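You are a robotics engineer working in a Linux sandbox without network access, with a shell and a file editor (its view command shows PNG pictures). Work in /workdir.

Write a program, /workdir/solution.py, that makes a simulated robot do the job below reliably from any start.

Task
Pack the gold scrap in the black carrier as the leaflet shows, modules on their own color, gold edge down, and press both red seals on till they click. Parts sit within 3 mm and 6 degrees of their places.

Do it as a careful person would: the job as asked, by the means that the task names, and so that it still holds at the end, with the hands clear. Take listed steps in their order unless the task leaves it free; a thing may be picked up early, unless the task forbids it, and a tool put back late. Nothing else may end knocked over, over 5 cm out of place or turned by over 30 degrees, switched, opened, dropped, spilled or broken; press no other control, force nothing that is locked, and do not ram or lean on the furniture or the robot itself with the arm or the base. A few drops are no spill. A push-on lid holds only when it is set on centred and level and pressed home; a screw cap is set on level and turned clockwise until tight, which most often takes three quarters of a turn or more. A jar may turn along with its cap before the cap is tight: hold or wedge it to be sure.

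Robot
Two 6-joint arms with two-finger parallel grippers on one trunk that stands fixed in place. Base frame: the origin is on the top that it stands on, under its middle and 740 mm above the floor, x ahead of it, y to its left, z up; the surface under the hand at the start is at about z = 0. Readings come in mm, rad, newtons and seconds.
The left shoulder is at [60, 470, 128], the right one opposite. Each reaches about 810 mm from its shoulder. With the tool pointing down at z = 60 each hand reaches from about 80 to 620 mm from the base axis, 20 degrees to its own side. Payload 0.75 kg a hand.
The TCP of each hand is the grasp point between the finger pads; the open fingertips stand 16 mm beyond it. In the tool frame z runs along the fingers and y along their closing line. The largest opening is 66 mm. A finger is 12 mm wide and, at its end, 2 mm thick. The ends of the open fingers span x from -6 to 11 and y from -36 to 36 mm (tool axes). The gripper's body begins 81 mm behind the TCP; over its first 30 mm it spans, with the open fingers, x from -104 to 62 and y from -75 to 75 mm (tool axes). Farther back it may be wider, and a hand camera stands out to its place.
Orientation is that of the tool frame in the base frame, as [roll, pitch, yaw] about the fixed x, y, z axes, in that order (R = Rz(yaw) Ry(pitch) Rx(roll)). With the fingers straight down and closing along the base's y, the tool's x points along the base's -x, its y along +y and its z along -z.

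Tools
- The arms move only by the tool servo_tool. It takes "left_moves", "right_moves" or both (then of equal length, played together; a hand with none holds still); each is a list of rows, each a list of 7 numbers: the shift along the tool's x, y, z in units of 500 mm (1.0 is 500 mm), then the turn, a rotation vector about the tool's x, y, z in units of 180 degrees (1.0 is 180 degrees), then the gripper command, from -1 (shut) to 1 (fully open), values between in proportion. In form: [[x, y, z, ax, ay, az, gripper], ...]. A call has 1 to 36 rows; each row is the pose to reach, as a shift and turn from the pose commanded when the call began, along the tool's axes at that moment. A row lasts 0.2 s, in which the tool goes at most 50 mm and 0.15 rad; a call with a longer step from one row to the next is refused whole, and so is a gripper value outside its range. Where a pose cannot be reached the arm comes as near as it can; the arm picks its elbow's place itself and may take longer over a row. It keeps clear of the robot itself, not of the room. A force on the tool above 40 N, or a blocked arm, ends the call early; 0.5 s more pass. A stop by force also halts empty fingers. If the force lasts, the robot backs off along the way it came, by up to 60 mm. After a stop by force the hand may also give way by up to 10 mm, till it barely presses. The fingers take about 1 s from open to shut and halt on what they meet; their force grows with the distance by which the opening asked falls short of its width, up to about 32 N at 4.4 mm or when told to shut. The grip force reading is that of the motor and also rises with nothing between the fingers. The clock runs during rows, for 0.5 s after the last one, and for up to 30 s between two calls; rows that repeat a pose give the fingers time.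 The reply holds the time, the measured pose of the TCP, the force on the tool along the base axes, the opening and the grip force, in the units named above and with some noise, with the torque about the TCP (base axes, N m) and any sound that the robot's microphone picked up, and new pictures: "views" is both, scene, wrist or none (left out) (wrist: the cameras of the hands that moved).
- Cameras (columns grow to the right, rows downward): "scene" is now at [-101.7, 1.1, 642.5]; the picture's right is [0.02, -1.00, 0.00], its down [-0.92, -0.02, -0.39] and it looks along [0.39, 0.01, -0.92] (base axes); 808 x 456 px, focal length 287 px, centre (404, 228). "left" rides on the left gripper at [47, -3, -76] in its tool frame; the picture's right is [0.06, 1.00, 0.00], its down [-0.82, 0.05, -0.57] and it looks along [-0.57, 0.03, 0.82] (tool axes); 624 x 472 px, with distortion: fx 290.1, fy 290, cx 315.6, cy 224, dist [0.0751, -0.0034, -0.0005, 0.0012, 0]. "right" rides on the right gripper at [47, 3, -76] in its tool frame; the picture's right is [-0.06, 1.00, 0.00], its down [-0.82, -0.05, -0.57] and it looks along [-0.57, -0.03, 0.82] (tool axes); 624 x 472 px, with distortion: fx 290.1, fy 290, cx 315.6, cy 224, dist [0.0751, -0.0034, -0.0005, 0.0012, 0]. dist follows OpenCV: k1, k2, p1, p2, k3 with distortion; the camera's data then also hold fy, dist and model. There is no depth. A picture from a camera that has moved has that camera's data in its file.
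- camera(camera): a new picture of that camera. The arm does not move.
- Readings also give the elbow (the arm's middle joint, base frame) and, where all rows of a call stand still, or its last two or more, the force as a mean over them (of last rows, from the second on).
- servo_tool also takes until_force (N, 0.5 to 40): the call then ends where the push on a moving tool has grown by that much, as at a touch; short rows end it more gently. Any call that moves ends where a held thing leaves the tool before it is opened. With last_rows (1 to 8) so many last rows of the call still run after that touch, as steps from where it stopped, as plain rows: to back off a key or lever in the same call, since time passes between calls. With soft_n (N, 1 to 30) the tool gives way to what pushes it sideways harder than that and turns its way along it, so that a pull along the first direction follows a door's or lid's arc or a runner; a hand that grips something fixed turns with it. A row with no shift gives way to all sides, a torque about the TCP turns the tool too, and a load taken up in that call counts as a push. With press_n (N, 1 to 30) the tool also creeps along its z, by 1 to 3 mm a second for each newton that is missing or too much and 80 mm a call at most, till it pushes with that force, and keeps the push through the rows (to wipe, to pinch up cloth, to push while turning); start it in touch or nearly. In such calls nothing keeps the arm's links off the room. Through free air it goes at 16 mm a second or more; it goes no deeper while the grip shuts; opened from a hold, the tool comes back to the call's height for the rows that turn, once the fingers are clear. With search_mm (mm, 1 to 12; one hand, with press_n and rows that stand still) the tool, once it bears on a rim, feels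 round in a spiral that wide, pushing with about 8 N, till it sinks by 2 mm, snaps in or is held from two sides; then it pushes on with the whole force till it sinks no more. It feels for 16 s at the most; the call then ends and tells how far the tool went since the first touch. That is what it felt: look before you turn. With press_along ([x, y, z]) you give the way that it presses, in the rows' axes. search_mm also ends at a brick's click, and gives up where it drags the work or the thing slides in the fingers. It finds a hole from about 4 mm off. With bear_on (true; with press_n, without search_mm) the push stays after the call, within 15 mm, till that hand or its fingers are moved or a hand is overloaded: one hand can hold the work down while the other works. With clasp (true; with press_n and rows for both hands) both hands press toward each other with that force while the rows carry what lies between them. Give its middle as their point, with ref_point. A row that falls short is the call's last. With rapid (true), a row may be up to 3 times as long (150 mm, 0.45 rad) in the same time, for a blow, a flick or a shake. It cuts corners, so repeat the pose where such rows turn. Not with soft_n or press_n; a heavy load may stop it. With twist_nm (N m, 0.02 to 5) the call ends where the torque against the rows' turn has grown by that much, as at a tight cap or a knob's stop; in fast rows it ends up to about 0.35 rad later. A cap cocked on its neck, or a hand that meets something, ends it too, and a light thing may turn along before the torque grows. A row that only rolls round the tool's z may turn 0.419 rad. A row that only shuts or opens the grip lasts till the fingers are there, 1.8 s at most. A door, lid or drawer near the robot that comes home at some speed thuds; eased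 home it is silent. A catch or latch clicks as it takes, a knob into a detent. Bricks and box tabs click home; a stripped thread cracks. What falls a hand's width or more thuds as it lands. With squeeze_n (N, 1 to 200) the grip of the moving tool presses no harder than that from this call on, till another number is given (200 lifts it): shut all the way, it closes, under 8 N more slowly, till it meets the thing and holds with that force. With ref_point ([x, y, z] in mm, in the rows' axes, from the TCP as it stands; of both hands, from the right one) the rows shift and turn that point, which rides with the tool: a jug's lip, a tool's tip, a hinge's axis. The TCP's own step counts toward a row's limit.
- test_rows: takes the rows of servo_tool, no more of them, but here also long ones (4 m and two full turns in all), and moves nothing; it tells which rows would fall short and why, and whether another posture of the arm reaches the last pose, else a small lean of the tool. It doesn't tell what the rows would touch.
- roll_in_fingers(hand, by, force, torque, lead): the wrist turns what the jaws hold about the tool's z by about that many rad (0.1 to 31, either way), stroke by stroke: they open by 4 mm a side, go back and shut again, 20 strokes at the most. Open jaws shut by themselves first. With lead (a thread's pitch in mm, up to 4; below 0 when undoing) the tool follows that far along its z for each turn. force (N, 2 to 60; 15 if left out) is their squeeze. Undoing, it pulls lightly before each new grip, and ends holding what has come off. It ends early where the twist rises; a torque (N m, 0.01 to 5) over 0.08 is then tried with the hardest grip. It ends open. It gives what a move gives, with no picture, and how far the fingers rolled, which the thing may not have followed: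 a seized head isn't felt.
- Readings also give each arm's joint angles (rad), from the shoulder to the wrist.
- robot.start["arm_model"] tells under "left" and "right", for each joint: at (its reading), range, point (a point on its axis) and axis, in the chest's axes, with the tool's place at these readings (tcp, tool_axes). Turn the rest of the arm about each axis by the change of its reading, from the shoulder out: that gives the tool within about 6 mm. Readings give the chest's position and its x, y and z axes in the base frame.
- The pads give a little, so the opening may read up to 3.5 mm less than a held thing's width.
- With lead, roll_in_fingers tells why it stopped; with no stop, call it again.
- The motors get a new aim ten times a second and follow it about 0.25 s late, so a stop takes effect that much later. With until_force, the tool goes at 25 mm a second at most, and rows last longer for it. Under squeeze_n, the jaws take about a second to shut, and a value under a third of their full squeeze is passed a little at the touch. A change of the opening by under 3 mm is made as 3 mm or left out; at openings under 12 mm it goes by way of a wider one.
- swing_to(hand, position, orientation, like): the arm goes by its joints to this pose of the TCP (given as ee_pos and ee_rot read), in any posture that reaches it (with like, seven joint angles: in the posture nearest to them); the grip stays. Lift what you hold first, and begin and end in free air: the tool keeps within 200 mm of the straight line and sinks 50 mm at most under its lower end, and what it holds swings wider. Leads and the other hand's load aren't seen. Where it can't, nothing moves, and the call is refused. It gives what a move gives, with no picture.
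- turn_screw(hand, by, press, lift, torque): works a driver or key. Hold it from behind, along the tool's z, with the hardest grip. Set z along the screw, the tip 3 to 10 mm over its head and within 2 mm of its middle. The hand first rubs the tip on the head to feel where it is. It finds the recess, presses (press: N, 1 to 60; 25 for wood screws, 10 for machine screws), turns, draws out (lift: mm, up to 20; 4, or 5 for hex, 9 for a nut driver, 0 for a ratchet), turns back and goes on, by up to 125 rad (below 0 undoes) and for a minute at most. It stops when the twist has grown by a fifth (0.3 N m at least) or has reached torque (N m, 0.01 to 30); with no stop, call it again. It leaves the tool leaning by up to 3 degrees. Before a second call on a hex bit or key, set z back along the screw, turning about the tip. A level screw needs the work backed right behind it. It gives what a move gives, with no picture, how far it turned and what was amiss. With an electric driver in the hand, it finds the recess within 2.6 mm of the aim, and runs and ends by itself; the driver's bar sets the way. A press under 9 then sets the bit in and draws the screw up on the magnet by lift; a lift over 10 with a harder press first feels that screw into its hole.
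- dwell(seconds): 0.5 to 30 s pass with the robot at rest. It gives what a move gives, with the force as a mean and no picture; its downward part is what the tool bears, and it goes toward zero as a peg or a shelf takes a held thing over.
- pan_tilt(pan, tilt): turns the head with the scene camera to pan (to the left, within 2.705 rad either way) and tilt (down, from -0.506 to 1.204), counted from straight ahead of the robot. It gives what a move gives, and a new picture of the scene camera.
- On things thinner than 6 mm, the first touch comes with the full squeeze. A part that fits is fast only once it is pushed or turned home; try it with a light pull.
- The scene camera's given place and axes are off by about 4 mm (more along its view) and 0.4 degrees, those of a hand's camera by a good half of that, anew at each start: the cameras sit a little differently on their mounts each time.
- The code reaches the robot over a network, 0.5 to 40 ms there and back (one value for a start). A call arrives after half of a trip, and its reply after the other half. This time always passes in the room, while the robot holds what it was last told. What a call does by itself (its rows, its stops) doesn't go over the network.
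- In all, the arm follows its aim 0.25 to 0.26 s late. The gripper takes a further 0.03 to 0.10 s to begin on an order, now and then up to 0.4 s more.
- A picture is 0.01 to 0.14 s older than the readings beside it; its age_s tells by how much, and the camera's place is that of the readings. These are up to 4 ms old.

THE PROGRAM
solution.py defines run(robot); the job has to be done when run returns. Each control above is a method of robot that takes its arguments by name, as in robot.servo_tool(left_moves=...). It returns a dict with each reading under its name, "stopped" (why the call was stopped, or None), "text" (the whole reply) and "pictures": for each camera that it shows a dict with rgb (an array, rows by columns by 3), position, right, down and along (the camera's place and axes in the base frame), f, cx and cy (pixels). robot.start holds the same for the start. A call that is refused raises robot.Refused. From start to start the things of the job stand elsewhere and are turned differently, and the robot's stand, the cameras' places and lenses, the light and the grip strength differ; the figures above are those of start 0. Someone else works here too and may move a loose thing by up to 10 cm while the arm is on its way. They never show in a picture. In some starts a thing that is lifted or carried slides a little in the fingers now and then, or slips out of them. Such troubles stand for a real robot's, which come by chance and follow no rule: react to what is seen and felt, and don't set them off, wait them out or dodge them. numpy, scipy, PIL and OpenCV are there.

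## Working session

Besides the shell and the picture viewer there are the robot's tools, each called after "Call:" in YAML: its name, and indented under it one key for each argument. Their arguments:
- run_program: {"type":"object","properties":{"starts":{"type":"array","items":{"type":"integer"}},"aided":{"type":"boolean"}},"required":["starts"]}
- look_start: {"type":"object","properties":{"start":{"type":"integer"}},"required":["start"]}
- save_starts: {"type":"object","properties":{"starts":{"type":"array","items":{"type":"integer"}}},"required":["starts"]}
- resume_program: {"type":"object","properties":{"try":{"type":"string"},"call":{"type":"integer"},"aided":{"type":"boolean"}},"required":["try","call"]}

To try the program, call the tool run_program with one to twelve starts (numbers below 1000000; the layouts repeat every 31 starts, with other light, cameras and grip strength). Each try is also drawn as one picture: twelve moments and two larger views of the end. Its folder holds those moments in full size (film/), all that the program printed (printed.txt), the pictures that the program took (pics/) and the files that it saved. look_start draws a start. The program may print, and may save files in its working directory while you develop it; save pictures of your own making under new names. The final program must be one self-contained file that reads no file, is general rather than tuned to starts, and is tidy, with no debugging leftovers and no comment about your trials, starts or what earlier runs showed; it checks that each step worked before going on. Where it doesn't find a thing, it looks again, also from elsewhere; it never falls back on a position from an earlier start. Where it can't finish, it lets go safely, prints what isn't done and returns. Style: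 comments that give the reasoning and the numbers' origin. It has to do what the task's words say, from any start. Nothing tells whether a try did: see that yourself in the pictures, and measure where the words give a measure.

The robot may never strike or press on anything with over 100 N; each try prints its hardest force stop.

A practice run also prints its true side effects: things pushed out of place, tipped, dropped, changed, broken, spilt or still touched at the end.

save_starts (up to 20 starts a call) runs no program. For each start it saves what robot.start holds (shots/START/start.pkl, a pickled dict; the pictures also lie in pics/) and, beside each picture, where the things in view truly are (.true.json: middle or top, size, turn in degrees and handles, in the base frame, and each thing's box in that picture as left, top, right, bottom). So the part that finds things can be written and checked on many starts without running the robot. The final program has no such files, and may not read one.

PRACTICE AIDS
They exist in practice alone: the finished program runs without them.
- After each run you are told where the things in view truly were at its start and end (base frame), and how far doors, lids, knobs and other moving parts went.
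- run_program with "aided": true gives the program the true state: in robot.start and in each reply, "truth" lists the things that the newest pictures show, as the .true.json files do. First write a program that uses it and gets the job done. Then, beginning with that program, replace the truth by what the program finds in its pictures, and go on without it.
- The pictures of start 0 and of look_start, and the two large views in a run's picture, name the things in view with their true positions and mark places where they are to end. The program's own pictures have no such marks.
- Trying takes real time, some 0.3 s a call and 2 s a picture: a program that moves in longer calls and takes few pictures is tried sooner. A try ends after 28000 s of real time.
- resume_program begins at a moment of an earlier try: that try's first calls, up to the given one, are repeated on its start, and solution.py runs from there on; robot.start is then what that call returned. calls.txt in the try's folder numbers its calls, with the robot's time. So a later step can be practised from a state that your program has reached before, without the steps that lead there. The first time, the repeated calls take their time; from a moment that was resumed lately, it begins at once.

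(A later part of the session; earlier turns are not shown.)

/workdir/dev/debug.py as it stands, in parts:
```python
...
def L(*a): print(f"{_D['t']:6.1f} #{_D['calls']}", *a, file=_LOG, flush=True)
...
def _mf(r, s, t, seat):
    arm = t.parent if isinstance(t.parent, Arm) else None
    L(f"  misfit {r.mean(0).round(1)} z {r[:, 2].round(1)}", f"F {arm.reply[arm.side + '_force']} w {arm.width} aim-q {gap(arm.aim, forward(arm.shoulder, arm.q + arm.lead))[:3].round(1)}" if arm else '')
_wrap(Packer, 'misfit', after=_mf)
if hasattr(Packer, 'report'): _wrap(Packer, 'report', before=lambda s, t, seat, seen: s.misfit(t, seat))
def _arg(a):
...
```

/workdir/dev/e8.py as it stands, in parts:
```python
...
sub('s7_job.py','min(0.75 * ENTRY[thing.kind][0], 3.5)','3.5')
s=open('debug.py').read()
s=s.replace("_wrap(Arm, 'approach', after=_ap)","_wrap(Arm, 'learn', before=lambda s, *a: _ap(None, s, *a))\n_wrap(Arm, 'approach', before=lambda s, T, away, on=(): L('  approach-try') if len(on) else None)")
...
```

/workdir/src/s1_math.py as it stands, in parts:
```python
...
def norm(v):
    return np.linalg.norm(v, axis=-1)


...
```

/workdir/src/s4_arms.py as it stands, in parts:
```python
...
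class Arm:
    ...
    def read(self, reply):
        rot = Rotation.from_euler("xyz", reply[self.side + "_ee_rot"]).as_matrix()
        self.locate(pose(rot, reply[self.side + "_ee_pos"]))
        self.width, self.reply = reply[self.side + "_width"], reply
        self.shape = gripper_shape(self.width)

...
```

```bash
cd /workdir/runs; for r in 018_*; do echo "== $r"; grep -E "TROUBLE|!!|pressed|END" $r/log.txt | cut -c1-210; done; cat ../dev/lg.sh
```

```text
== 018_start0
 672.4 #430    !! servo_tool None ['heard: snap']
 672.4 #430   pressed [  0.92  -5.15 -12.82] [-6.6, 7.6, 27.0] 15.7
 723.2 #459    !! servo_tool None ['heard: snap']
 723.2 #459   pressed [  0.66   3.02 -12.77] [-8.8, -6.2, 30.2] 15.7
 735.1 #468 END real 728 cpu 86 [('left', array([ 22.,   4., -10., -48.,  10.,  88.]), array([-2.61, -1.31, -3.39, -0.  , -0.  , -0.  ])), ('right', array([ -6.,  -8.,   4.,  20., -24.,  36.]), array([ 1.23, -2
== 018_start1
 796.1 #484    !! servo_tool None ['heard: snap']
 796.1 #484   pressed [ 0.69  0.85 -7.67] [-5.0, 7.6, 29.2] 16.0
 836.9 #510    !! servo_tool None ['heard: snap']
 836.9 #510   pressed [ 0.03 -0.19 -9.97] [0.4, 8.6, 29.3] 16.5
 847.7 #518 END real 774 cpu 100 [('left', array([  1.,  -0.,  11.,   4., -17., -62.]), array([ 0.83, -0.34,  1.91, -0.  ,  0.  ,  0.  ])), ('right', array([ -3.,  -2.,   4.,  15., -29.,   4.]), array([-0.21, -
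== 018_start13
 380.2 #247    !! servo_tool stopped in row 6 (right hand): the held thing left the tool; the commanded pose is now the measured one []
 380.2 #247 TROUBLE the right arm was stopped: stopped in row 6 (right hand): the held thing left the tool; the commanded pose is now the measured one
 380.2 #247 TROUBLE the blue module has slipped out
 401.6 #254 TROUBLE no hand can bring the blue module to its place
 789.7 #493    !! servo_tool None ['heard: snap']
 789.7 #493   pressed [-1.62 -2.94 -6.02] [-6.0, 14.2, 28.2] 16.3
 805.6 #503 TROUBLE the seal is not where it was
 856.3 #531    !! servo_tool None ['heard: snap']
 856.3 #531   pressed [-1.93  2.06 -8.79] [-6.5, -11.8, 29.5] 16.8
 866.5 #539 END real 812 cpu 112 [('left', array([-21.,  14., -17.,  37., -17.,  18.]), array([-0.41, -1.09, -1.96, -0.  ,  0.01, -0.01])), ('right', array([-11.,  -8.,   2.,  20.,   5., -36.]), array([ 0.94, -
== 018_start21
 775.4 #464    !! servo_tool stopped in row 10 (left hand): the force on the tool passed its limit at 46 N (the readings are from after the stop); the commanded pose is now the measured one []
 775.4 #464   pressed [  1.83  -5.76 -11.61] [-0.8, 3.1, 6.1] 15.8
 791.6 #476    !! servo_tool stopped in row 5 (left hand): the force on the tool passed its limit at 52 N (the readings are from after the stop); the commanded pose is now the measured one ['heard: snap']
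 791.6 #476   pressed [-1.03 -1.14 -6.67] [0.0, 0.2, 1.5] 0.0
 827.8 #498    !! servo_tool None ['heard: snap']
 827.8 #498   pressed [ -0.48   4.26 -11.59] [-5.3, -7.9, 28.5] 16.7
 846.5 #510 END real 755 cpu 106 [('left', array([-21.,   7.,  -7.,  36.,  -0.,  13.]), array([ 0.71, -1.41, -3.4 , -0.  , -0.  ,  0.  ])), ('right', array([ -3.,   8.,  -4., -12.,  32.,   6.]), array([ 0.05, -
== 018_start25
  96.0 #54 TROUBLE the green module does not go down into its place
 124.2 #74 TROUBLE the green module does not go down into its place
 824.4 #483 TROUBLE the carrier is not where it was
 846.3 #492 TROUBLE the carrier is not where it was
 869.8 #502 TROUBLE the carrier is not where it was
 902.1 #517    !! servo_tool None ['heard: snap']
 902.1 #517   pressed [ 2.54 -2.1  -6.97] [-8.6, -7.1, 28.0] 15.8
 953.8 #545    !! servo_tool None ['heard: snap']
 953.8 #545   pressed [  1.74  -0.42 -10.95] [-1.7, 14.6, 28.4] 16.0
 970.4 #554 END real 897 cpu 116 [('left', array([-10.,  -8.,  13.,  41.,  14.,  28.]), array([ 2.45,  0.08, -0.26, -0.  ,  0.  , -0.  ])), ('right', array([-22.,  -4.,  -4.,  76.,  13., -32.]), array([-1.46,  
== 018_start4
 685.8 #407 TROUBLE the bar is not where it was
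 872.6 #527    !! servo_tool stopped in row 7 (left hand): the force on the tool passed its limit at 42 N (the readings are from after the stop); the commanded pose is now the measured one ['heard: snap']
 872.6 #527   pressed [ 0.39 -3.47 -7.99] [0.7, -1.2, 3.2] 15.9
 873.4 #528    !! servo_tool None ['heard: pop']
 874.3 #529    !! servo_tool None ['heard: snap']
 908.2 #552    !! servo_tool None ['heard: snap']
 908.2 #552   pressed [-0.61  0.38 -8.4 ] [-6.4, -10.6, 27.9] 15.9
 923.8 #562 END real 853 cpu 104 [('left', array([ -4.,  -3.,  12., -11., -30.,  -4.]), array([-0.63,  1.33, -2.42, -0.  , -0.  , -0.  ])), ('right', array([-27.,  -4.,  -0.,  53.,  48., -32.]), array([-0.71,  
== 018_start7
 130.8 #80 TROUBLE the green module does not go down into its place
 813.9 #519    !! servo_tool None ['heard: snap']
 813.9 #519   pressed [ 2.05  2.93 -8.74] [-5.4, -10.0, 28.9] 16.6
 852.2 #544    !! servo_tool None ['heard: snap']
 852.2 #544   pressed [  0.13  -3.04 -11.35] [-3.8, 8.1, 26.7] 15.7
 868.7 #555 END real 796 cpu 90 [('left', array([-14.,   8.,  -5.,  48.,  25.,  27.]), array([ 2.22,  2.72,  5.19,  0.  ,  0.01, -0.  ])), ('right', array([  7.,  -2.,   3., -11.,  10.,  -3.]), array([-2.11,  2
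== 018_start8
 786.2 #483    !! servo_tool stopped in row 7 (left hand): the force on the tool passed its limit at 42 N (the readings are from after the stop); the commanded pose is now the measured one ['heard: snap']
 786.2 #483   pressed [ 0.45 -3.29 -8.62] [0.9, -1.4, -1.0] 17.1
 868.3 #525    !! servo_tool stopped in row 12 (right hand): the held thing left the tool; the commanded pose is now the measured one []
 868.3 #525 TROUBLE the right arm was stopped: stopped in row 12 (right hand): the held thing left the tool; the commanded pose is now the measured one
 869.9 #526 TROUBLE the seal has slipped out
 877.5 #530 TROUBLE no hand can bring the seal to its place
 887.2 #534 TROUBLE no hand can bring the seal to its place
 896.7 #538 TROUBLE no hand can bring the seal to its place
 972.5 #580 TROUBLE the carrier is not where it was
1054.3 #628 TROUBLE the seal does not go down into its place
1062.1 #632    !! servo_tool None ['the right wrist leant on something, up to 15 N']
1064.7 #633    !! servo_tool None ['the right wrist leant on something, up to 25 N']
1067.2 #634    !! servo_tool None ['the right wrist leant on something, up to 28 N']
1069.7 #635    !! servo_tool None ['the right wrist leant on something, up to 33 N', 'hardest press of base, trunk or arm so far: 33 N']
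1072.3 #636    !! servo_tool None ['the right wrist leant on something, up to 34 N', 'hardest press of base, trunk or arm so far: 34 N']
1074.8 #637    !! servo_tool None ['the right wrist leant on something, up to 34 N', 'hardest press of base, trunk or arm so far: 34 N']
1077.3 #638    !! servo_tool None ['the right wrist leant on something, up to 35 N', 'hardest press of base, trunk or arm so far: 35 N']
1079.9 #639    !! servo_tool None ['the right wrist leant on something, up to 37 N', 'hardest press of base, trunk or arm so far: 36 N']
1082.4 #640    !! servo_tool None ['the right wrist leant on something, up to 40 N', 'hardest press of base, trunk or arm so far: 40 N']
1084.9 #641    !! servo_tool None ['the right wrist leant on something, up to 42 N', 'hardest press of base, trunk or arm so far: 42 N']
1087.5 #642    !! servo_tool None ['the right wrist leant on something, up to 44 N', 'hardest press of base, trunk or arm so far: 44 N']
1090.0 #643    !! servo_tool None ['the right wrist leant on something, up to 46 N', 'hardest press of base, trunk or arm so far: 46 N']
1090.8 #644    !! servo_tool stopped in row 2 (right hand): the arm was blocked (hand on something outside); the commanded pose is now the measured one ['the right wrist leant on something, up to 47 N', 'hardes
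1090.8 #644 TROUBLE the right arm was stopped: stopped in row 2 (right hand): the arm was blocked (hand on something outside); the commanded pose is now the measured one
1095.1 #645    !! servo_tool None ['the right wrist leant on something, up to 5 N', 'hardest press of base, trunk or arm so far: 47 N']
1097.2 #646    !! servo_tool None ['hardest press of base, trunk or arm so far: 47 N']
1098.0 #647    !! swing_to None ['hardest press of base, trunk or arm so far: 47 N']
1098.0 #647 END real 1038 cpu 120 [('left', array([-12.,   1.,   7.,  37., -15., -12.]), array([-0.38, -0.3 ,  2.3 , -0.  ,  0.  ,  0.  ])), ('right', array([ -7.,  -6.,   8.,  38., -19.,  36.]), array([-0.41, 
#!/bin/sh
# lg.sh run from to : compact log
f=/workdir/runs/$1/log.txt
awk -v a=${2:-0} -v b=${3:-99999} '$1+0>=a && $1+0<=b && $2 ~ /^#/' $f | sed -E 's/^ *([0-9]+)\.[0-9] #[0-9]+ +/\1 /; s/\[ +/[/g; s/ +/ /g; s/\. / /g; s/ \]/]/g; s/ module/M/g; s/ chip/C/g; s/ tilt 0.0//; s/true yaw/ty/; s/-0 /0 /g' | cut -c1-${W:-190}
```

```bash
cd /workdir/dev; W=170 ./lg.sh 018_start8 800 1065 | grep -v "approach" | head -120
```

```text
819 look 157 right
819 ok seal1 36/36e2.8s1.9 [632.5 -236.5 0] yaw -0.6 ERR [-0.5 4.5 -0.7] ty -82.0 tilt 0
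820 grip r 32 -> 32.0 F 0.0
828 grip r 0 -> 17.1 F 21.2
830 look 158 right
830 ok seal1 21/21e2.8s1.9 14/14e2.8s0.8 [632.8 -237 55.5] yaw -0.5 tilt 0.7 nudge [0.39 0.08 -2.87 -0.01 -0.27 -0] ERR [0.8 5.1 2.8] ty -81.0 tilt 0
830 insert right [152 0 13.2] yaw 157.5
835 look 159 right
835 ok carrier0 16/16e1.4s0.8 16/16e1.4s0.2 [197.7 32.8 -0.1] yaw -101.4 tilt 0.1 ERR [0.7 2.8 -0.1] ty -102.0 tilt 0
835 ok seal1 21/21e2.8s0.7 14/14e2.8s0.3 [170.7 -112 74.2] yaw 55.9 tilt 0.7 nudge [0.57 0.08 -3.19 -0.01 -0.26 -0] ERR [0.7 2.9 2.5] ty -25.0 tilt 1
838 look 160 right
838 ok carrier0 17/17e1.4s0.1 17/17e1.4s0.0 [197.7 32.8 -0.1] yaw -101.4 tilt 0.1 ERR [0.7 2.8 -0.1] ty -102.0 tilt 0
838 ok seal1 21/21e2.8s0.6 21/21e2.8s0.2 [168.9 -112.3 37.7] yaw 56.0 tilt 0.5 nudge [0.66 0.09 -3.4 -0.03 -0.27 -0] ERR [0.8 2.7 3] ty -25.0 tilt 1
841 look 161 right
841 ok carrier0 16/16e1.4s0.4 16/16e1.4s0.1 [197.7 32.7 -0.1] yaw -101.4 tilt 0.1 ERR [0.7 2.8 -0.1] ty -102.0 tilt 0
841 ok seal1 21/21e2.8s0.4 21/21e2.8s0.2 [167.4 -114.5 28.9] yaw 55.9 tilt 0.2 nudge [0.68 0.11 -3.52 -0.04 -0.32 -0.01] ERR [0.3 2.4 3.2] ty -25.0 tilt 0
843 look 162 right
843 ok carrier0 16/16e1.4s0.1 16/16e1.4s0.0 [197.6 32.8 -0.1] yaw -101.4 tilt 0.1 ERR [0.6 2.8 -0.1] ty -102.0 tilt 0
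843 ok seal1 13/21e1.3s0.2 15/15e2.7s2.1 [167.6 -116.7 24.1] yaw 55.8 tilt 9.2 nudge [-0.3 0.19 -8.29 -0.06 -10.18 -0.01] ERR [0.3 1.6 6.3] ty -23.0 tilt 16
843 misfit [0.1 -0.5 10.9] z [10.9 10.9 10.9 10.9] F [-2.8, -7.0, 10.0] w 16.9 aim-q [0.9 -2.7 -4.2]
848 look 163 right
848 ok carrier0 15/15e1.3s0.1 15/15e1.3s0.1 [197.4 32.8 -0.1] yaw -101.4 tilt 0.1 ERR [0.4 2.9 -0.1] ty -102.0 tilt 0
848 ok seal1 3/13e-0.8s0.9 16/18e1.8s3.2 [167.6 -113.1 36] yaw 56.3 tilt 4.5 nudge [4.37 0.46 -21.38 -0.16 -6.93 -0.05] ERR [1.6 -2.8 16.3] ty -8.0 tilt 43
848 misfit [0.2 3 22.8] z [22.8 22.8 22.8 22.8] F [-0.6, 2.7, 7.0] w 16.7 aim-q [1.3 -8 -6.8]
853 look 164 right
853 ok carrier0 15/15e1.4s0.1 15/15e1.4s0.0 [197.4 32.9 -0.1] yaw -101.4 tilt 0.1 ERR [-0.5 2.9 -0.1] ty -102.0 tilt 0
853 ok seal1 10/18e0.2s1.7 10/20e0.5s1.3 [166.8 -109.7 29.1] yaw 56.2 tilt 2.8 nudge [4.13 0.51 -21.36 -0.19 -6.36 -0.06] ERR [1.7 -1.1 13.3] ty 2.0 tilt 68
853 misfit [-0.7 6.4 15.8] z [15.8 15.8 15.8 15.8] F [-3.5, -11.1, 22.0] w 16.5 aim-q [0.8 -6.6 -12.8]
858 look 165 right
858 ok carrier0 15/15e1.4s0.8 15/15e1.4s0.2 [198 32 -0.1] yaw -101.2 tilt 0.1 ERR [0 3 -0.1] ty -101.0 tilt 0
858 ok seal1 0/18e-0.9s0.0 12/19e1.0s2.2 [166.5 -112.4 32.9] yaw 55.9 tilt 3.2 nudge [9.57 0.21 -24.81 -0.34 -4.66 -0.14] ERR [1.5 -1.9 12.2] ty 27.0 tilt 134
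858 misfit [-2 4.7 19.7] z [19.7 19.7 19.7 19.7] F [-2.1, -9.0, 19.6] w 16.4 aim-q [0.1 -1.3 -10.3]
863 look 166 right
863 ok carrier0 16/16e1.4s0.1 16/16e1.4s0.0 [198 32 -0.1] yaw -101.2 tilt 0.1 ERR [0 3 -0.1] ty -101.0 tilt 0
863 ok seal1 1/17e-0.7s1.7 15/24e1.7s3.1 [168.2 -108.4 32.7] yaw 56.4 tilt 5.8 nudge [16.5 -0.22 -19.28 -0.64 -1.24 -0.3] ERR [1.2 -0.3 8] ty 41.0 tilt 171
863 misfit [-0.3 8.7 19.5] z [19.5 19.5 19.5 19.5] F [-3.8, -16.9, 31.5] w 14.8 aim-q [-1.9 -0.3 -16.2]
868 !! servo_tool stopped in row 12 (right hand): the held thing left the tool; the commanded pose is now the measured one []
868 TROUBLE the right arm was stopped: stopped in row 12 (right hand): the held thing left the tool; the commanded pose is now the measured one
868 regroup
869 TROUBLE the seal has slipped out
869 PACK seal1 [152 0 13.2] yaw 0.0
869 find seal1 [171.36 -135.71 92.5]
873 look 167 right
873 ok seal1 32/36e2.5s3.5 38/38e2.8s1.6 0/0e0.0s0.0 38/38e2.8s1.6 [136.3 -101 14.6] yaw -68.1 tilt 90.2 ERR [0.6 0.9 -2.4] ty -68.0 tilt 90
873 confirm seal1 <<run_path>.View object at 0x7f8e782227b0>
877 look 168 right
877 ok seal1 18/18e2.8s1.1 17/18e2.6s0.5 [135.9 -101.2 12.7] yaw -68.5 tilt 89.9 ERR [0.2 0.8 -4.2] ty -68.0 tilt 90
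877 misfit [-32.7 15.9 -0.5] z [-0.5 -0.5 -0.5 -0.5] 
877 misfit [-32.7 15.9 -0.5] z [-0.5 -0.5 -0.5 -0.5] 
877 misfit [-32.7 15.9 -0.5] z [-0.5 -0.5 -0.5 -0.5] 
877 misfit [-32.7 15.9 -0.5] z [-0.5 -0.5 -0.5 -0.5] 
877 misfit [-32.7 15.9 -0.5] z [-0.5 -0.5 -0.5 -0.5] 
877 misfit [-32.7 15.9 -0.5] z [-0.5 -0.5 -0.5 -0.5] 
877 misfit [-32.7 15.9 -0.5] z [-0.5 -0.5 -0.5 -0.5] 
877 misfit [-32.7 15.9 -0.5] z [-0.5 -0.5 -0.5 -0.5] 
877 misfit [-32.7 15.9 -0.5] z [-0.5 -0.5 -0.5 -0.5] 
877 misfit [-32.7 15.9 -0.5] z [-0.5 -0.5 -0.5 -0.5] 
877 misfit [-32.7 15.9 -0.5] z [-0.5 -0.5 -0.5 -0.5] 
877 misfit [-32.7 15.9 -0.5] z [-0.5 -0.5 -0.5 -0.5] 
877 misfit [-32.7 15.9 -0.5] z [-0.5 -0.5 -0.5 -0.5] 
877 misfit [-32.7 15.9 -0.5] z [-0.5 -0.5 -0.5 -0.5] 
877 misfit [-32.7 15.9 -0.5] z [-0.5 -0.5 -0.5 -0.5] 
877 misfit [-32.7 15.9 -0.5] z [-0.5 -0.5 -0.5 -0.5] 
877 TROUBLE no hand can bring the seal to its place
877 regroup
877 PACK seal1 [152 0 13.2] yaw 0.0
877 find seal1 [128.17 -104.24 12.75]
882 look 169 right
882 ok seal1 19/19e2.8s3.7 11/11e1.4s1.0 0/0e0.0s0.0 19/19e2.8s3.7 [135.8 -102.6 14.3] yaw -71.0 tilt 90.1 ERR [0 -0.3 -2.7] ty -68.0 tilt 90
882 confirm seal1 <<run_path>.View object at 0x7f8e7a59d450>
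887 look 170 right
887 ok seal1 36/38e2.6s1.0 38/38e2.8s0.6 [136.1 -102 15.2] yaw -69.9 tilt 90.3 ERR [0.3 0.1 -1.8] ty -68.0 tilt 90
887 misfit [-32.4 15.1 2] z [2 2 2 2.] 
887 misfit [-32.4 15.1 2] z [2 2 2 2.] 
887 misfit [-32.4 15.1 2] z [2 2 2 2.] 
887 misfit [-32.4 15.1 2] z [2 2 2 2.] 
887 misfit [-32.4 15.1 2] z [2 2 2 2.] 
887 misfit [-32.4 15.1 2] z [2 2 2 2.] 
887 misfit [-32.4 15.1 2] z [2 2 2 2.] 
887 misfit [-32.4 15.1 2] z [2 2 2 2.] 
887 misfit [-32.4 15.1 2] z [2 2 2 2.] 
887 misfit [-32.4 15.1 2] z [2 2 2 2.] 
887 misfit [-32.4 15.1 2] z [2 2 2 2.] 
887 misfit [-32.4 15.1 2] z [2 2 2 2.] 
887 misfit [-32.4 15.1 2] z [2 2 2 2.] 
887 misfit [-32.4 15.1 2] z [2 2 2 2.] 
887 misfit [-32.4 15.1 2] z [2 2 2 2.] 
887 misfit [-32.4 15.1 2] z [2 2 2 2.] 
887 TROUBLE no hand can bring the seal to its place
887 regroup
887 PACK seal1 [152 0 13.2] yaw 0.0
887 find seal1 [128.33 -104.89 15.2]
892 look 171 right
892 ok seal1 29/34e2.4s2.9 38/38e2.8s1.2 0/0e0.0s0.0 38/38e2.8s1.2 [121.2 -108.6 15.1] yaw 114.1 tilt 90.1 ERR [0.7 -0.2 -1.9] ty -68.0 tilt 90
892 confirm seal1 <<run_path>.View object at 0x7f8e78279310>
896 look 172 right
896 ok seal1 19/20e2.5s1.5 20/20e2.8s0.6 [120.8 -108 14.1] yaw 112.5 tilt 90.1 ERR [0.5 0.2 -2.9] ty -68.0 tilt 90
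896 misfit [-47.8 9.2 0.8] z [0.8 0.8 0.8 0.8] 
896 misfit [-47.8 9.2 0.8] z [0.8 0.8 0.8 0.8] 
896 misfit [-47.8 9.2 0.8] z [0.8 0.8 0.8 0.8] 
896 misfit [-47.8 9.2 0.8] z [0.8 0.8 0.8 0.8] 
896 misfit [-47.8 9.2 0.8] z [0.8 0.8 0.8 0.8] 
896 misfit [-47.8 9.2 0.8] z [0.8 0.8 0.8 0.8] 
896 misfit [-47.8 9.2 0.8] z [0.8 0.8 0.8 0.8] 
896 misfit [-47.8 9.2 0.8] z [0.8 0.8 0.8 0.8] 
896 misfit [-47.8 9.2 0.8] z [0.8 0.8 0.8 0.8] 
896 misfit [-47.8 9.2 0.8] z [0.8 0.8 0.8 0.8] 
896 misfit [-47.8 9.2 0.8] z [0.8 0.8 0.8 0.8] 
896 misfit [-47.8 9.2 0.8] z [0.8 0.8 0.8 0.8] 
896 misfit [-47.8 9.2 0.8] z [0.8 0.8 0.8 0.8] 
896 misfit [-47.8 9.2 0.8] z [0.8 0.8 0.8 0.8] 
896 misfit [-47.8 9.2 0.8] z [0.8 0.8 0.8 0.8] 
896 misfit [-47.8 9.2 0.8] z [0.8 0.8 0.8 0.8] 
896 TROUBLE no hand can bring the seal to its place
896 regroup
896 PACK seal1 [152 0 13.2] yaw 0.0
896 find seal1 [128.48 -104.82 14.06]
901 look 173 right
901 ok seal1 17/18e2.5s3.6 14/15e2.5s1.2 0/4e0.0s0.0 21/22e1.9s2.9 [125.5 -94.1 20.4] yaw 15.4 tilt 90.0 ERR [-0.3 2.9 3.4] ty -68.0 tilt 90
901 confirm seal1 <<run_path>.View object at 0x7f8e78272ad0>
```

```bash
cd /workdir/dev; cat z1.py; cat m3.py; python3 m3.py seal 018; grep -h -A12 '"press seal"' ../shots/0/*scene*.true.json ../shots/0/pics/*scene*.true.json 2>/dev/null | head -30 | tr -d ' \n'
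```

```text
"""z1.py run kind n n n: zoom on the last held/packed thing of the kind, raw and overlay"""
from lib import *
a=[x for x in sys.argv[2:] if '=' not in x]; o=dict(x.split('=') for x in sys.argv[2:] if '=' in x)
ims=[]
for n in a:
    c,v,d=restore(sys.argv[1],int(n))
    t=[x.held for x in c.arms if x.held]
    if 'pt' in o: P=S.apply(c.carrier.world(),np.array(eval(o['pt']),float))
    else: P=S.apply(t[0].world(),t[0].shape.boxes[0,:3]) if t else S.apply(c.carrier.world(),[-60,0,20])
    u=v.project(S.apply(S.inv(v.world()),P)); w,h=int(o.get('w',120)),int(o.get('h',45)); k=float(o.get('k',2.5))
    im=np.ascontiguousarray(v.rgb[:,:,::-1]).astype('uint8') if 'ov' not in o else cv2.imread(f'/workdir/runs/{sys.argv[1]}'+f'/ov{int(n):03d}.jpg')
    im=cv2.getRectSubPix(im,(2*w,2*h),(round(u[0])+.5,round(u[1])+.5))
    if 'ov' not in o: im=np.clip(255*(im/np.percentile(im,97))**0.7,0,255).astype('uint8')
    im=cv2.resize(im,None,fx=k,fy=k,interpolation=cv2.INTER_CUBIC)[::-1,::-1].copy()
    cv2.putText(im,n,(4,16),0,.55,(255,255,255),2); ims.append(im)
cv2.imwrite('/workdir/v/a.png',grid(ims,int(o.get('c',2))))
import re,sys,glob
# first misfit after each descent, per kind
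for f in sorted(sum((glob.glob(f'/workdir/runs/{p}*/log.txt') for p in sys.argv[2:]),[])):
    kind=None; out=[]; fresh=False; na=0
    for l in open(f):
        m=re.search(r'PACK (\D+)\d',l)
        if m: kind=m.group(1)
        if ' insert ' in l: na=0
        if 'approach' in l: fresh=True; na+=1
        if 'misfit' in l and kind and re.search(sys.argv[1],kind):
            v=[float(x) for x in re.findall(r'-?\d+\.?\d*',l.split('misfit')[1])[:7]]
            held=' w ' in l
            if fresh and held: out.append(f"\n   {kind[:7]} a{na} ({v[0]},{v[1]}|{max(v[3:])})")
            elif held: out.append(f" {max(v[3:])}")
            else: out.append(f" => ({v[0]},{v[1]}|{max(v[3:])})")
            fresh=False; na=0
    if out: print(f.split('/')[-2],''.join(out))
018_start0  => (-130.2,19.9|-13.1) => (-130.2,19.9|-13.1) => (-130.2,19.9|-13.1) => (-130.2,19.9|-13.1) => (-130.2,19.9|-13.1) => (-130.2,19.9|-13.1) => (-130.2,19.9|-13.1) => (-130.2,19.9|-13.1) => (-130.2,19.9|-13.1) => (-130.2,19.9|-13.1) => (-130.2,19.9|-13.1) => (-130.2,19.9|-13.1) => (-130.2,19.9|-13.1) => (-130.2,19.9|-13.1) => (-130.2,19.9|-13.1) => (-130.2,19.9|-13.1)
   seal a3 (-0.7,-1.1|3.1) => (0.1,-0.5|3.5) => (-113.0,155.9|-13.4) => (-113.0,155.9|-13.4) => (-113.0,155.9|-13.4) => (-113.0,155.9|-13.4) => (-113.0,155.9|-13.4) => (-113.0,155.9|-13.4) => (-113.0,155.9|-13.4) => (-113.0,155.9|-13.4) => (-113.0,155.9|-13.4) => (-113.0,155.9|-13.4) => (-113.0,155.9|-13.4) => (-113.0,155.9|-13.4) => (-113.0,155.9|-13.4) => (-113.0,155.9|-13.4) => (-113.0,155.9|-13.4) => (-113.0,155.9|-13.4)
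   seal a2 (-0.1,-0.8|5.2) => (0.2,-1.2|2.6)
018_start1  => (65.0,-56.1|-13.0) => (65.0,-56.1|-13.0) => (65.0,-56.1|-13.0) => (65.0,-56.1|-13.0) => (65.0,-56.1|-13.0) => (65.0,-56.1|-13.0) => (65.0,-56.1|-13.0) => (65.0,-56.1|-13.0) => (65.0,-56.1|-13.0) => (65.0,-56.1|-13.0) => (65.0,-56.1|-13.0) => (65.0,-56.1|-13.0) => (65.0,-56.1|-13.0) => (65.0,-56.1|-13.0) => (65.0,-56.1|-13.0) => (65.0,-56.1|-13.0)
   seal a2 (-0.4,-0.2|2.4) => (-0.2,0.0|3.8) => (259.4,-181.9|-13.7) => (259.4,-181.9|-13.7) => (259.4,-181.9|-13.7) => (259.4,-181.9|-13.7) => (259.4,-181.9|-13.7) => (259.4,-181.9|-13.7) => (259.4,-181.9|-13.7) => (259.4,-181.9|-13.7) => (259.4,-181.9|-13.7) => (259.4,-181.9|-13.7) => (259.4,-181.9|-13.7) => (259.4,-181.9|-13.7) => (259.4,-181.9|-13.7) => (259.4,-181.9|-13.7) => (259.4,-181.9|-13.7) => (259.4,-181.9|-13.7)
   seal a2 (-0.6,-0.4|2.7) => (-1.2,-0.2|2.8)
018_start13  => (122.5,-88.2|-12.8) => (122.5,-88.2|-12.8) => (122.5,-88.2|-12.8) => (122.5,-88.2|-12.8) => (122.5,-88.2|-12.8) => (122.5,-88.2|-12.8) => (122.5,-88.2|-12.8) => (122.5,-88.2|-12.8) => (122.5,-88.2|-12.8) => (122.5,-88.2|-12.8) => (122.5,-88.2|-12.8) => (122.5,-88.2|-12.8) => (122.5,-88.2|-12.8) => (122.5,-88.2|-12.8) => (122.5,-88.2|-12.8) => (122.5,-88.2|-12.8)
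   seal a2 (0.7,-1.1|4.6) => (-0.0,0.3|4.5) => (365.3,-111.8|-13.3) => (365.3,-111.8|-13.3) => (365.3,-111.8|-13.3) => (365.3,-111.8|-13.3) => (365.3,-111.8|-13.3) => (365.3,-111.8|-13.3) => (365.3,-111.8|-13.3) => (365.3,-111.8|-13.3) => (365.3,-111.8|-13.3) => (365.3,-111.8|-13.3) => (365.3,-111.8|-13.3) => (365.3,-111.8|-13.3) => (365.3,-111.8|-13.3) => (365.3,-111.8|-13.3) => (365.3,-111.8|-13.3) => (365.3,-111.8|-13.3) => (365.3,-111.3|-10.4) => (365.3,-111.3|-10.4) => (365.3,-111.3|-10.4) => (365.3,-111.3|-10.4) => (365.3,-111.3|-10.4) => (365.3,-111.3|-10.4) => (365.3,-111.3|-10.4) => (365.3,-111.3|-10.4) => (365.3,-111.3|-10.4) => (365.3,-111.3|-10.4) => (365.3,-111.3|-10.4) => (365.3,-111.3|-10.4) => (365.3,-111.3|-10.4) => (365.3,-111.3|-10.4) => (365.3,-111.3|-10.4) => (365.3,-111.3|-10.4)
   seal a3 (1.1,0.2|6.0) => (-0.1,-0.2|3.9)
018_start21  => (308.3,-151.2|-13.2) => (308.3,-151.2|-13.2) => (308.3,-151.2|-13.2) => (308.3,-151.2|-13.2) => (308.3,-151.2|-13.2) => (308.3,-151.2|-13.2) => (308.3,-151.2|-13.2) => (308.3,-151.2|-13.2) => (308.3,-151.2|-13.2) => (308.3,-151.2|-13.2) => (308.3,-151.2|-13.2) => (308.3,-151.2|-13.2) => (308.3,-151.2|-13.2) => (308.3,-151.2|-13.2) => (308.3,-151.2|-13.2) => (308.3,-151.2|-13.2)
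   seal a3 (-0.3,-0.8|4.5) => (-0.2,0.0|3.8) => (287.1,20.6|-13.3) => (287.1,20.6|-13.3) => (287.1,20.6|-13.3) => (287.1,20.6|-13.3) => (287.1,20.6|-13.3) => (287.1,20.6|-13.3) => (287.1,20.6|-13.3) => (287.1,20.6|-13.3) => (287.1,20.6|-13.3) => (287.1,20.6|-13.3) => (287.1,20.6|-13.3) => (287.1,20.6|-13.3) => (287.1,20.6|-13.3) => (287.1,20.6|-13.3) => (287.1,20.6|-13.3) => (287.1,20.6|-13.3)
   seal a3 (0.3,-0.4|5.0) => (0.3,-0.8|2.2)
018_start25  => (71.0,-153.4|-13.6) => (71.0,-153.4|-13.6) => (71.0,-153.4|-13.6) => (71.0,-153.4|-13.6) => (71.0,-153.4|-13.6) => (71.0,-153.4|-13.6) => (71.0,-153.4|-13.6) => (71.0,-153.4|-13.6) => (71.0,-153.4|-13.6) => (71.0,-153.4|-13.6) => (71.0,-153.4|-13.6) => (71.0,-153.4|-13.6) => (71.0,-153.4|-13.6) => (71.0,-153.4|-13.6) => (71.0,-153.4|-13.6) => (71.0,-153.4|-13.6)
   seal a2 (0.7,0.4|2.3) => (-0.7,0.1|2.9) => (315.5,169.4|-13.2) => (315.5,169.4|-13.2) => (315.5,169.4|-13.2) => (315.5,169.4|-13.2) => (315.5,169.4|-13.2) => (315.5,169.4|-13.2) => (315.5,169.4|-13.2) => (315.5,169.4|-13.2) => (315.5,169.4|-13.2) => (315.5,169.4|-13.2) => (315.5,169.4|-13.2) => (315.5,169.4|-13.2) => (315.5,169.4|-13.2) => (315.5,169.4|-13.2) => (315.5,169.4|-13.2) => (315.5,169.4|-13.2)
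   seal a2 (-1.0,-0.3|4.7) => (-1.2,-0.3|2.5)
018_start4  => (-152.9,-320.9|-13.0) => (-152.9,-320.9|-13.0) => (-152.9,-320.9|-13.0) => (-152.9,-320.9|-13.0) => (-152.9,-320.9|-13.0) => (-152.9,-320.9|-13.0) => (-152.9,-320.9|-13.0) => (-152.9,-320.9|-13.0) => (-152.9,-320.9|-13.0) => (-152.9,-320.9|-13.0) => (-152.9,-320.9|-13.0) => (-152.9,-320.9|-13.0) => (-152.9,-320.9|-13.0) => (-152.9,-320.9|-13.0) => (-152.9,-320.9|-13.0) => (-152.9,-320.9|-13.0)
   seal a2 (0.3,-0.0|3.8) => (0.4,-0.4|3.5) => (66.0,-193.3|-13.4) => (66.0,-193.3|-13.4) => (66.0,-193.3|-13.4) => (66.0,-193.3|-13.4) => (66.0,-193.3|-13.4) => (66.0,-193.3|-13.4) => (66.0,-193.3|-13.4) => (66.0,-193.3|-13.4) => (66.0,-193.3|-13.4) => (66.0,-193.3|-13.4) => (66.0,-193.3|-13.4) => (66.0,-193.3|-13.4) => (66.0,-193.3|-13.4) => (66.0,-193.3|-13.4) => (66.0,-193.3|-13.4) => (66.0,-193.3|-13.4)
   seal a2 (0.2,-0.5|4.2) => (-0.1,0.7|5.4)
018_start7  => (113.0,43.4|-13.3) => (113.0,43.4|-13.3) => (113.0,43.4|-13.3) => (113.0,43.4|-13.3) => (113.0,43.4|-13.3) => (113.0,43.4|-13.3) => (113.0,43.4|-13.3) => (113.0,43.4|-13.3) => (113.0,43.4|-13.3) => (113.0,43.4|-13.3) => (113.0,43.4|-13.3) => (113.0,43.4|-13.3) => (113.0,43.4|-13.3) => (113.0,43.4|-13.3) => (113.0,43.4|-13.3) => (113.0,43.4|-13.3)
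   seal a2 (-0.5,0.5|3.4) => (-0.4,0.5|4.8) => (161.2,-173.8|-13.2) => (161.2,-173.8|-13.2) => (161.2,-173.8|-13.2) => (161.2,-173.8|-13.2) => (161.2,-173.8|-13.2) => (161.2,-173.8|-13.2) => (161.2,-173.8|-13.2) => (161.2,-173.8|-13.2) => (161.2,-173.8|-13.2) => (161.2,-173.8|-13.2) => (161.2,-173.8|-13.2) => (161.2,-173.8|-13.2) => (161.2,-173.8|-13.2) => (161.2,-173.8|-13.2) => (161.2,-173.8|-13.2) => (161.2,-173.8|-13.2)
   seal a2 (0.5,-0.7|3.6) => (-0.1,0.0|3.5)
018_start8  => (222.0,-175.0|-13.1) => (222.0,-175.0|-13.1) => (222.0,-175.0|-13.1) => (222.0,-175.0|-13.1) => (222.0,-175.0|-13.1) => (222.0,-175.0|-13.1) => (222.0,-175.0|-13.1) => (222.0,-175.0|-13.1) => (222.0,-175.0|-13.1) => (222.0,-175.0|-13.1) => (222.0,-175.0|-13.1) => (222.0,-175.0|-13.1) => (222.0,-175.0|-13.1) => (222.0,-175.0|-13.1) => (222.0,-175.0|-13.1) => (222.0,-175.0|-13.1)
   seal a2 (-0.1,-0.5|4.9) => (-0.1,-0.2|3.9) => (463.7,-121.1|-13.2) => (463.7,-121.1|-13.2) => (463.7,-121.1|-13.2) => (463.7,-121.1|-13.2) => (463.7,-121.1|-13.2) => (463.7,-121.1|-13.2) => (463.7,-121.1|-13.2) => (463.7,-121.1|-13.2) => (463.7,-121.1|-13.2) => (463.7,-121.1|-13.2) => (463.7,-121.1|-13.2) => (463.7,-121.1|-13.2) => (463.7,-121.1|-13.2) => (463.7,-121.1|-13.2) => (463.7,-121.1|-13.2) => (463.7,-121.1|-13.2)
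   seal a2 (0.1,-0.5|10.9)
   seal a2 (0.2,3.0|22.8)
   seal a2 (-0.7,6.4|15.8)
   seal a2 (-2.0,4.7|19.7)
   seal a2 (-0.3,8.7|19.5) => (-32.7,15.9|-0.5) => (-32.7,15.9|-0.5) => (-32.7,15.9|-0.5) => (-32.7,15.9|-0.5) => (-32.7,15.9|-0.5) => (-32.7,15.9|-0.5) => (-32.7,15.9|-0.5) => (-32.7,15.9|-0.5) => (-32.7,15.9|-0.5) => (-32.7,15.9|-0.5) => (-32.7,15.9|-0.5) => (-32.7,15.9|-0.5) => (-32.7,15.9|-0.5) => (-32.7,15.9|-0.5) => (-32.7,15.9|-0.5) => (-32.7,15.9|-0.5) => (-32.4,15.1|2.0) => (-32.4,15.1|2.0) => (-32.4,15.1|2.0) => (-32.4,15.1|2.0) => (-32.4,15.1|2.0) => (-32.4,15.1|2.0) => (-32.4,15.1|2.0) => (-32.4,15.1|2.0) => (-32.4,15.1|2.0) => (-32.4,15.1|2.0) => (-32.4,15.1|2.0) => (-32.4,15.1|2.0) => (-32.4,15.1|2.0) => (-32.4,15.1|2.0) => (-32.4,15.1|2.0) => (-32.4,15.1|2.0) => (-47.8,9.2|0.8) => (-47.8,9.2|0.8) => (-47.8,9.2|0.8) => (-47.8,9.2|0.8) => (-47.8,9.2|0.8) => (-47.8,9.2|0.8) => (-47.8,9.2|0.8) => (-47.8,9.2|0.8) => (-47.8,9.2|0.8) => (-47.8,9.2|0.8) => (-47.8,9.2|0.8) => (-47.8,9.2|0.8) => (-47.8,9.2|0.8) => (-47.8,9.2|0.8) => (-47.8,9.2|0.8) => (-47.8,9.2|0.8) => (-43.6,20.9|3.0) => (-43.6,20.9|3.0) => (-43.6,20.9|3.0) => (-43.6,20.9|3.0) => (-43.6,20.9|3.0) => (-43.6,20.9|3.0) => (-43.6,20.9|3.0) => (-43.6,20.9|3.0) => (-43.6,20.9|3.0) => (-43.6,20.9|3.0) => (-43.6,20.9|3.0) => (-43.6,20.9|3.0) => (-43.6,20.9|3.0) => (-43.6,20.9|3.0) => (-43.6,20.9|3.0) => (-43.6,20.9|3.0)
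   seal a4 (3.0,3.3|12.0)
   seal a2 (0.4,2.0|11.9)
   seal a2 (-0.3,-1.1|12.1)
   seal a2 (-0.1,1.2|12.3)
   seal a2 (0.3,0.3|12.0)
   seal a2 (2.9,2.5|11.9)
   seal a2 (-0.6,-0.3|11.9)
   seal a2 (1.1,-0.1|12.3)
   seal a2 (1.6,-0.1|12.2)
   seal a2 (-0.2,0.8|12.1)
   seal a2 (0.1,-0.3|12.0)
   seal a2 (0.6,-0.3|11.9)
   seal a2 (0.1,-1.1|11.7)
   seal a2 (0.1,0.7|11.9)
   seal a2 (-0.1,-0.6|11.5)
   seal a2 (0.2,0.1|11.7)
   seal a2 (0.1,-0.2|11.7)
{"time_s":0.0,"things":[{"name":"shippingcarrier","centre":[310.0,-80.0,26.0],"size":[336.0,168.0,52.0],"yaw":-90.0,"tilt":0,"foot_top_z":[0.0,52.0],"box":[374,147,511,205]},{"name":"memorymodule","centre":[285.0,-331.0,23.0],"size":[4.0,133.0,30.0],"yaw":-90.0,"tilt":0,"foot_top_z":[8.0,38.0],"box":[537,154,552,207]},{"name":"memorymodule","centre":[285.0,-409.0,23.0],"size":[4.0,133.0,30.0],"yaw":-90.0,"tilt":0,"foot_top_z":[8.0,38.0],"box":[567,154,585,207]},{"name":"memorymodule","centre":[285.0,-357.0,23.0],"size":[4.0,133.0,30.0],"yaw":-90.0,"tilt":0,"foot_top_z":[8.0,38.0],"box":[547,154,563,207]},{"name":"memorymodule","centre":[285.0,-435.0,23.0],"size":[4.0,133.0,30.0],"yaw":-90.0,"tilt":0,"foot_top_z":[8.0,38.0],"box":[577,154,596,207]},{"name":"memorymodule","centre":[285.0,-305.0,23.0],"size":[4.0,133.0,30.0],"yaw":-90.0,"tilt":0,"foot_top_z":[8.0,38.0],"box":[527,154,540,206]},{"name":"memorymodule","centre":[285.0,-383.0,23.0],"size":[4.0,133.0,30.0],"yaw":-90.0,"tilt":0,"foot_top_z":[8.0,38.0],"box":[557,154,574,207]},{"name":"largeceramicchip","centre":[434.0,-272.0,20.0],"size":[49.0,49.0,8.0],"yaw":-92.0,"tilt":0,"foot_top_z":[16.0,24.0],"box":[502,125,522,141]},{"name":"largeceramicchip","centre":[430.0,-415.0,20.0],"size":[49.0,49.0,8.0],"yaw":-90.0,"tilt":0,"foot_top_z":[16.0,24.0],"box":[554,126,577,142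]},{"name":"smallceramicchip","centre":[429.0,-336.0,20.0],"size":[35.0,35.0,8.0],"yaw":-79.0,"tilt":0,"foot_top_z":[16.0,24.0],"box":[528,128,545,141]},{"name":"smallceramicchip","centre":[432.0,-473.0,20.0],"size":[35.0,35.0,8.0],"yaw":-91.0,"tilt":0,"foot_top_z":[16.0,24.0],"box":[579,128,596,139]},{"name":"keeperbar","centre":[470.0,-26.0,8.0],"size":[140.0,16.0,16.0],"yaw":-88.0,"tilt":0,"foot_top_z":[0.0,16.0],"box":[395,120,446,129]},{"name":"carrierlid","centre":[213.0,278.0,37.0],"size":[332.0,158.0,74.0],"yaw":-171.0,"tilt":0,"foot_top_z":[0.0,74.0],"box":[253,148,332,273]},{"name":"pressseal","centre":[181.0,93.0,9.0],"size":[18.0,18.0,17.0],"yaw":-101.0,"tilt":0,"foot_top_z":[0.0,17.0],"box":[367,214,375,223]},{"name":"pressseal","centre":[198.0,-75.0,9.0],"size":[18.0,18.0,17.0],"yaw":100.0,"tilt":0,"foot_top_z":[0.0,17.0],"box":[437,208,445,218]},{"name":"packingleaflet","centre":[603.0,-30.0,133.0],"size":[420.0,193.0,265.0],"yaw":-92.0,"tilt":0,"foot_top_z":[0.0,265.0],"box":[336,0,518,119]}]}
```

```bash
cd /workdir/dev; cat lib.py; cat ov.py
```

```text
"""loads the src parts as one module S, plus truth and drawing helpers"""
import glob,types,json,pickle,sys,time,numpy as np,cv2
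sys.path.insert(0,'/workdir/dev')
from vw import *
np.set_printoptions(suppress=True,precision=2,linewidth=200)
S=types.ModuleType('S'); sys.modules['S']=S
for f in sorted(glob.glob('/workdir/src/s[0-9]*.py')): exec(compile(open(f).read(),f,'exec'),S.__dict__)
NAMES={'shipping carrier':'carrier','memory module':'module','large ceramic chip':'large chip','small ceramic chip':'small chip','keeper bar':'bar','carrier lid':'lid','press seal':'seal','packing leaflet':'leaflet'}
def shot(s):
    return pickle.load(open(f'/workdir/shots/{s}/start.pkl','rb')),json.load(open(f'/workdir/shots/{s}/pics/000_scene.true.json'))['things']
def campose(p):
    return S.pose(S.Rotation.from_matrix(np.array([p['right'],p['down'],p['along']]).T).as_matrix(),p['position'])
def yaw(T): return np.degrees(np.arctan2(T[1,0],T[0,0]))
def overlay(view,things,k=1,g=0.7,col=(0,255,255)):
    im=cv2.resize(gam(np.ascontiguousarray(view.rgb[:,:,::-1]),g),None,fx=k,fy=k,interpolation=cv2.INTER_CUBIC)
    for t in things:
        X=S.inv(view.world())@t.world()
        rows,uv,n=view.outline(t.shape,X,[(S.inv(view.world())@o.world(),o.shape.boxes) for o in things+view.hands if o is not t],masked=t.kind!='fingers')
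        for u in uv: cv2.circle(im,tuple(int(round(c)) for c in (u+.5)*k-.5),0 if k<2 else 1,col,-1)
    return im
class _U(pickle.Unpickler):
    def persistent_load(s,p):
        if p=='robot': return None
        k,n=p.split(' ',1)
        return getattr(S,n) if k=='class' else S.SHAPES.get(n)
def restore(run,n):
    """cell, view (as Cell.look/overview would give it), record"""
    d=_U(open(f'/workdir/runs/{run}'+f'/st{n:03d}.pkl','rb')).load(); c=d['cell']; [setattr(x,'shape',S.gripper_shape(x.width)) for x in c.arms]; p=d['pic']; p['rgb']=cv2.imdecode(p['rgb'],1)
    if d['side']=='scene':
        C=S.camera_pose(p); v=S.View(p,lambda x=None:C@S.nudged(S.EYE,(c.kalman.x if x is None else x)[c.head_error]),c.head_error)
    else:
        a=d['arm']=c.arms[d['side']=='right']
        v=S.View(p,lambda x=None:a.world(x)@a.camera_mount(x),np.r_[a.unknowns(),a.mount_error],[c.other(a)]); v.mask_fingers(a.camera_mount(),max(a.width,0))
    return c,v,d
def fmt(T): return f"{T[:3,3].round(1)} yaw {yaw(T):.1f} tilt {np.degrees(np.arccos(np.clip(T[2,2],-1,1))):.1f}"
"""ov.py run n n n ... [c=cols] [k=scale] : overlays side by side (wrist pictures turned upright)"""
import sys,glob; from vw import *
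a=[x for x in sys.argv[2:] if '=' not in x]; o=dict(x.split('=') for x in sys.argv[2:] if '=' in x)
ims=[]
for n in a:
    run,n=n.split(':') if ':' in n else (sys.argv[1],n)
    im=cv2.imread(f'/workdir/runs/{run}'+f'/ov{int(n):03d}.jpg')
    if 'crop' in o: u0,v0,u1,v1=map(int,o['crop'].split(',')); im=im[v0:v1,u0:u1]
    k=float(o.get('k',1)); im=cv2.resize(im,None,fx=k,fy=k,interpolation=cv2.INTER_AREA if k<1 else cv2.INTER_CUBIC)
    cv2.putText(im,n,(4,16),0,.55,(255,255,255),2); ims.append(im)
cv2.imwrite('/workdir/v/a.png',grid(ims,int(o.get('c',min(3,len(ims))))))
```

```bash
cd /workdir/dev; python3 - <<'E'
p='debug.py'; s=open(p).read()
s=s.replace("""    arm = t.parent if isinstance(t.parent, Arm) else None
    L(f"  misfit""","""    arm = t.parent if isinstance(t.parent, Arm) else None
    if not arm and (norm(r.mean(0)) > 25 or _D.get('mf') == (_D['calls'], tuple(r.mean(0).round(1))) or abs(r[:, :2]).max() > 25): return
    _D['mf'] = (_D['calls'], tuple(r.mean(0).round(1)))
    L(f"  misfit""")
open(p,'w').write(s)
E
python3 z1.py 018_start8 158 161 162 163 164 165 w=70 h=60 k=2.6 c=3
```

```text
(no output)
```

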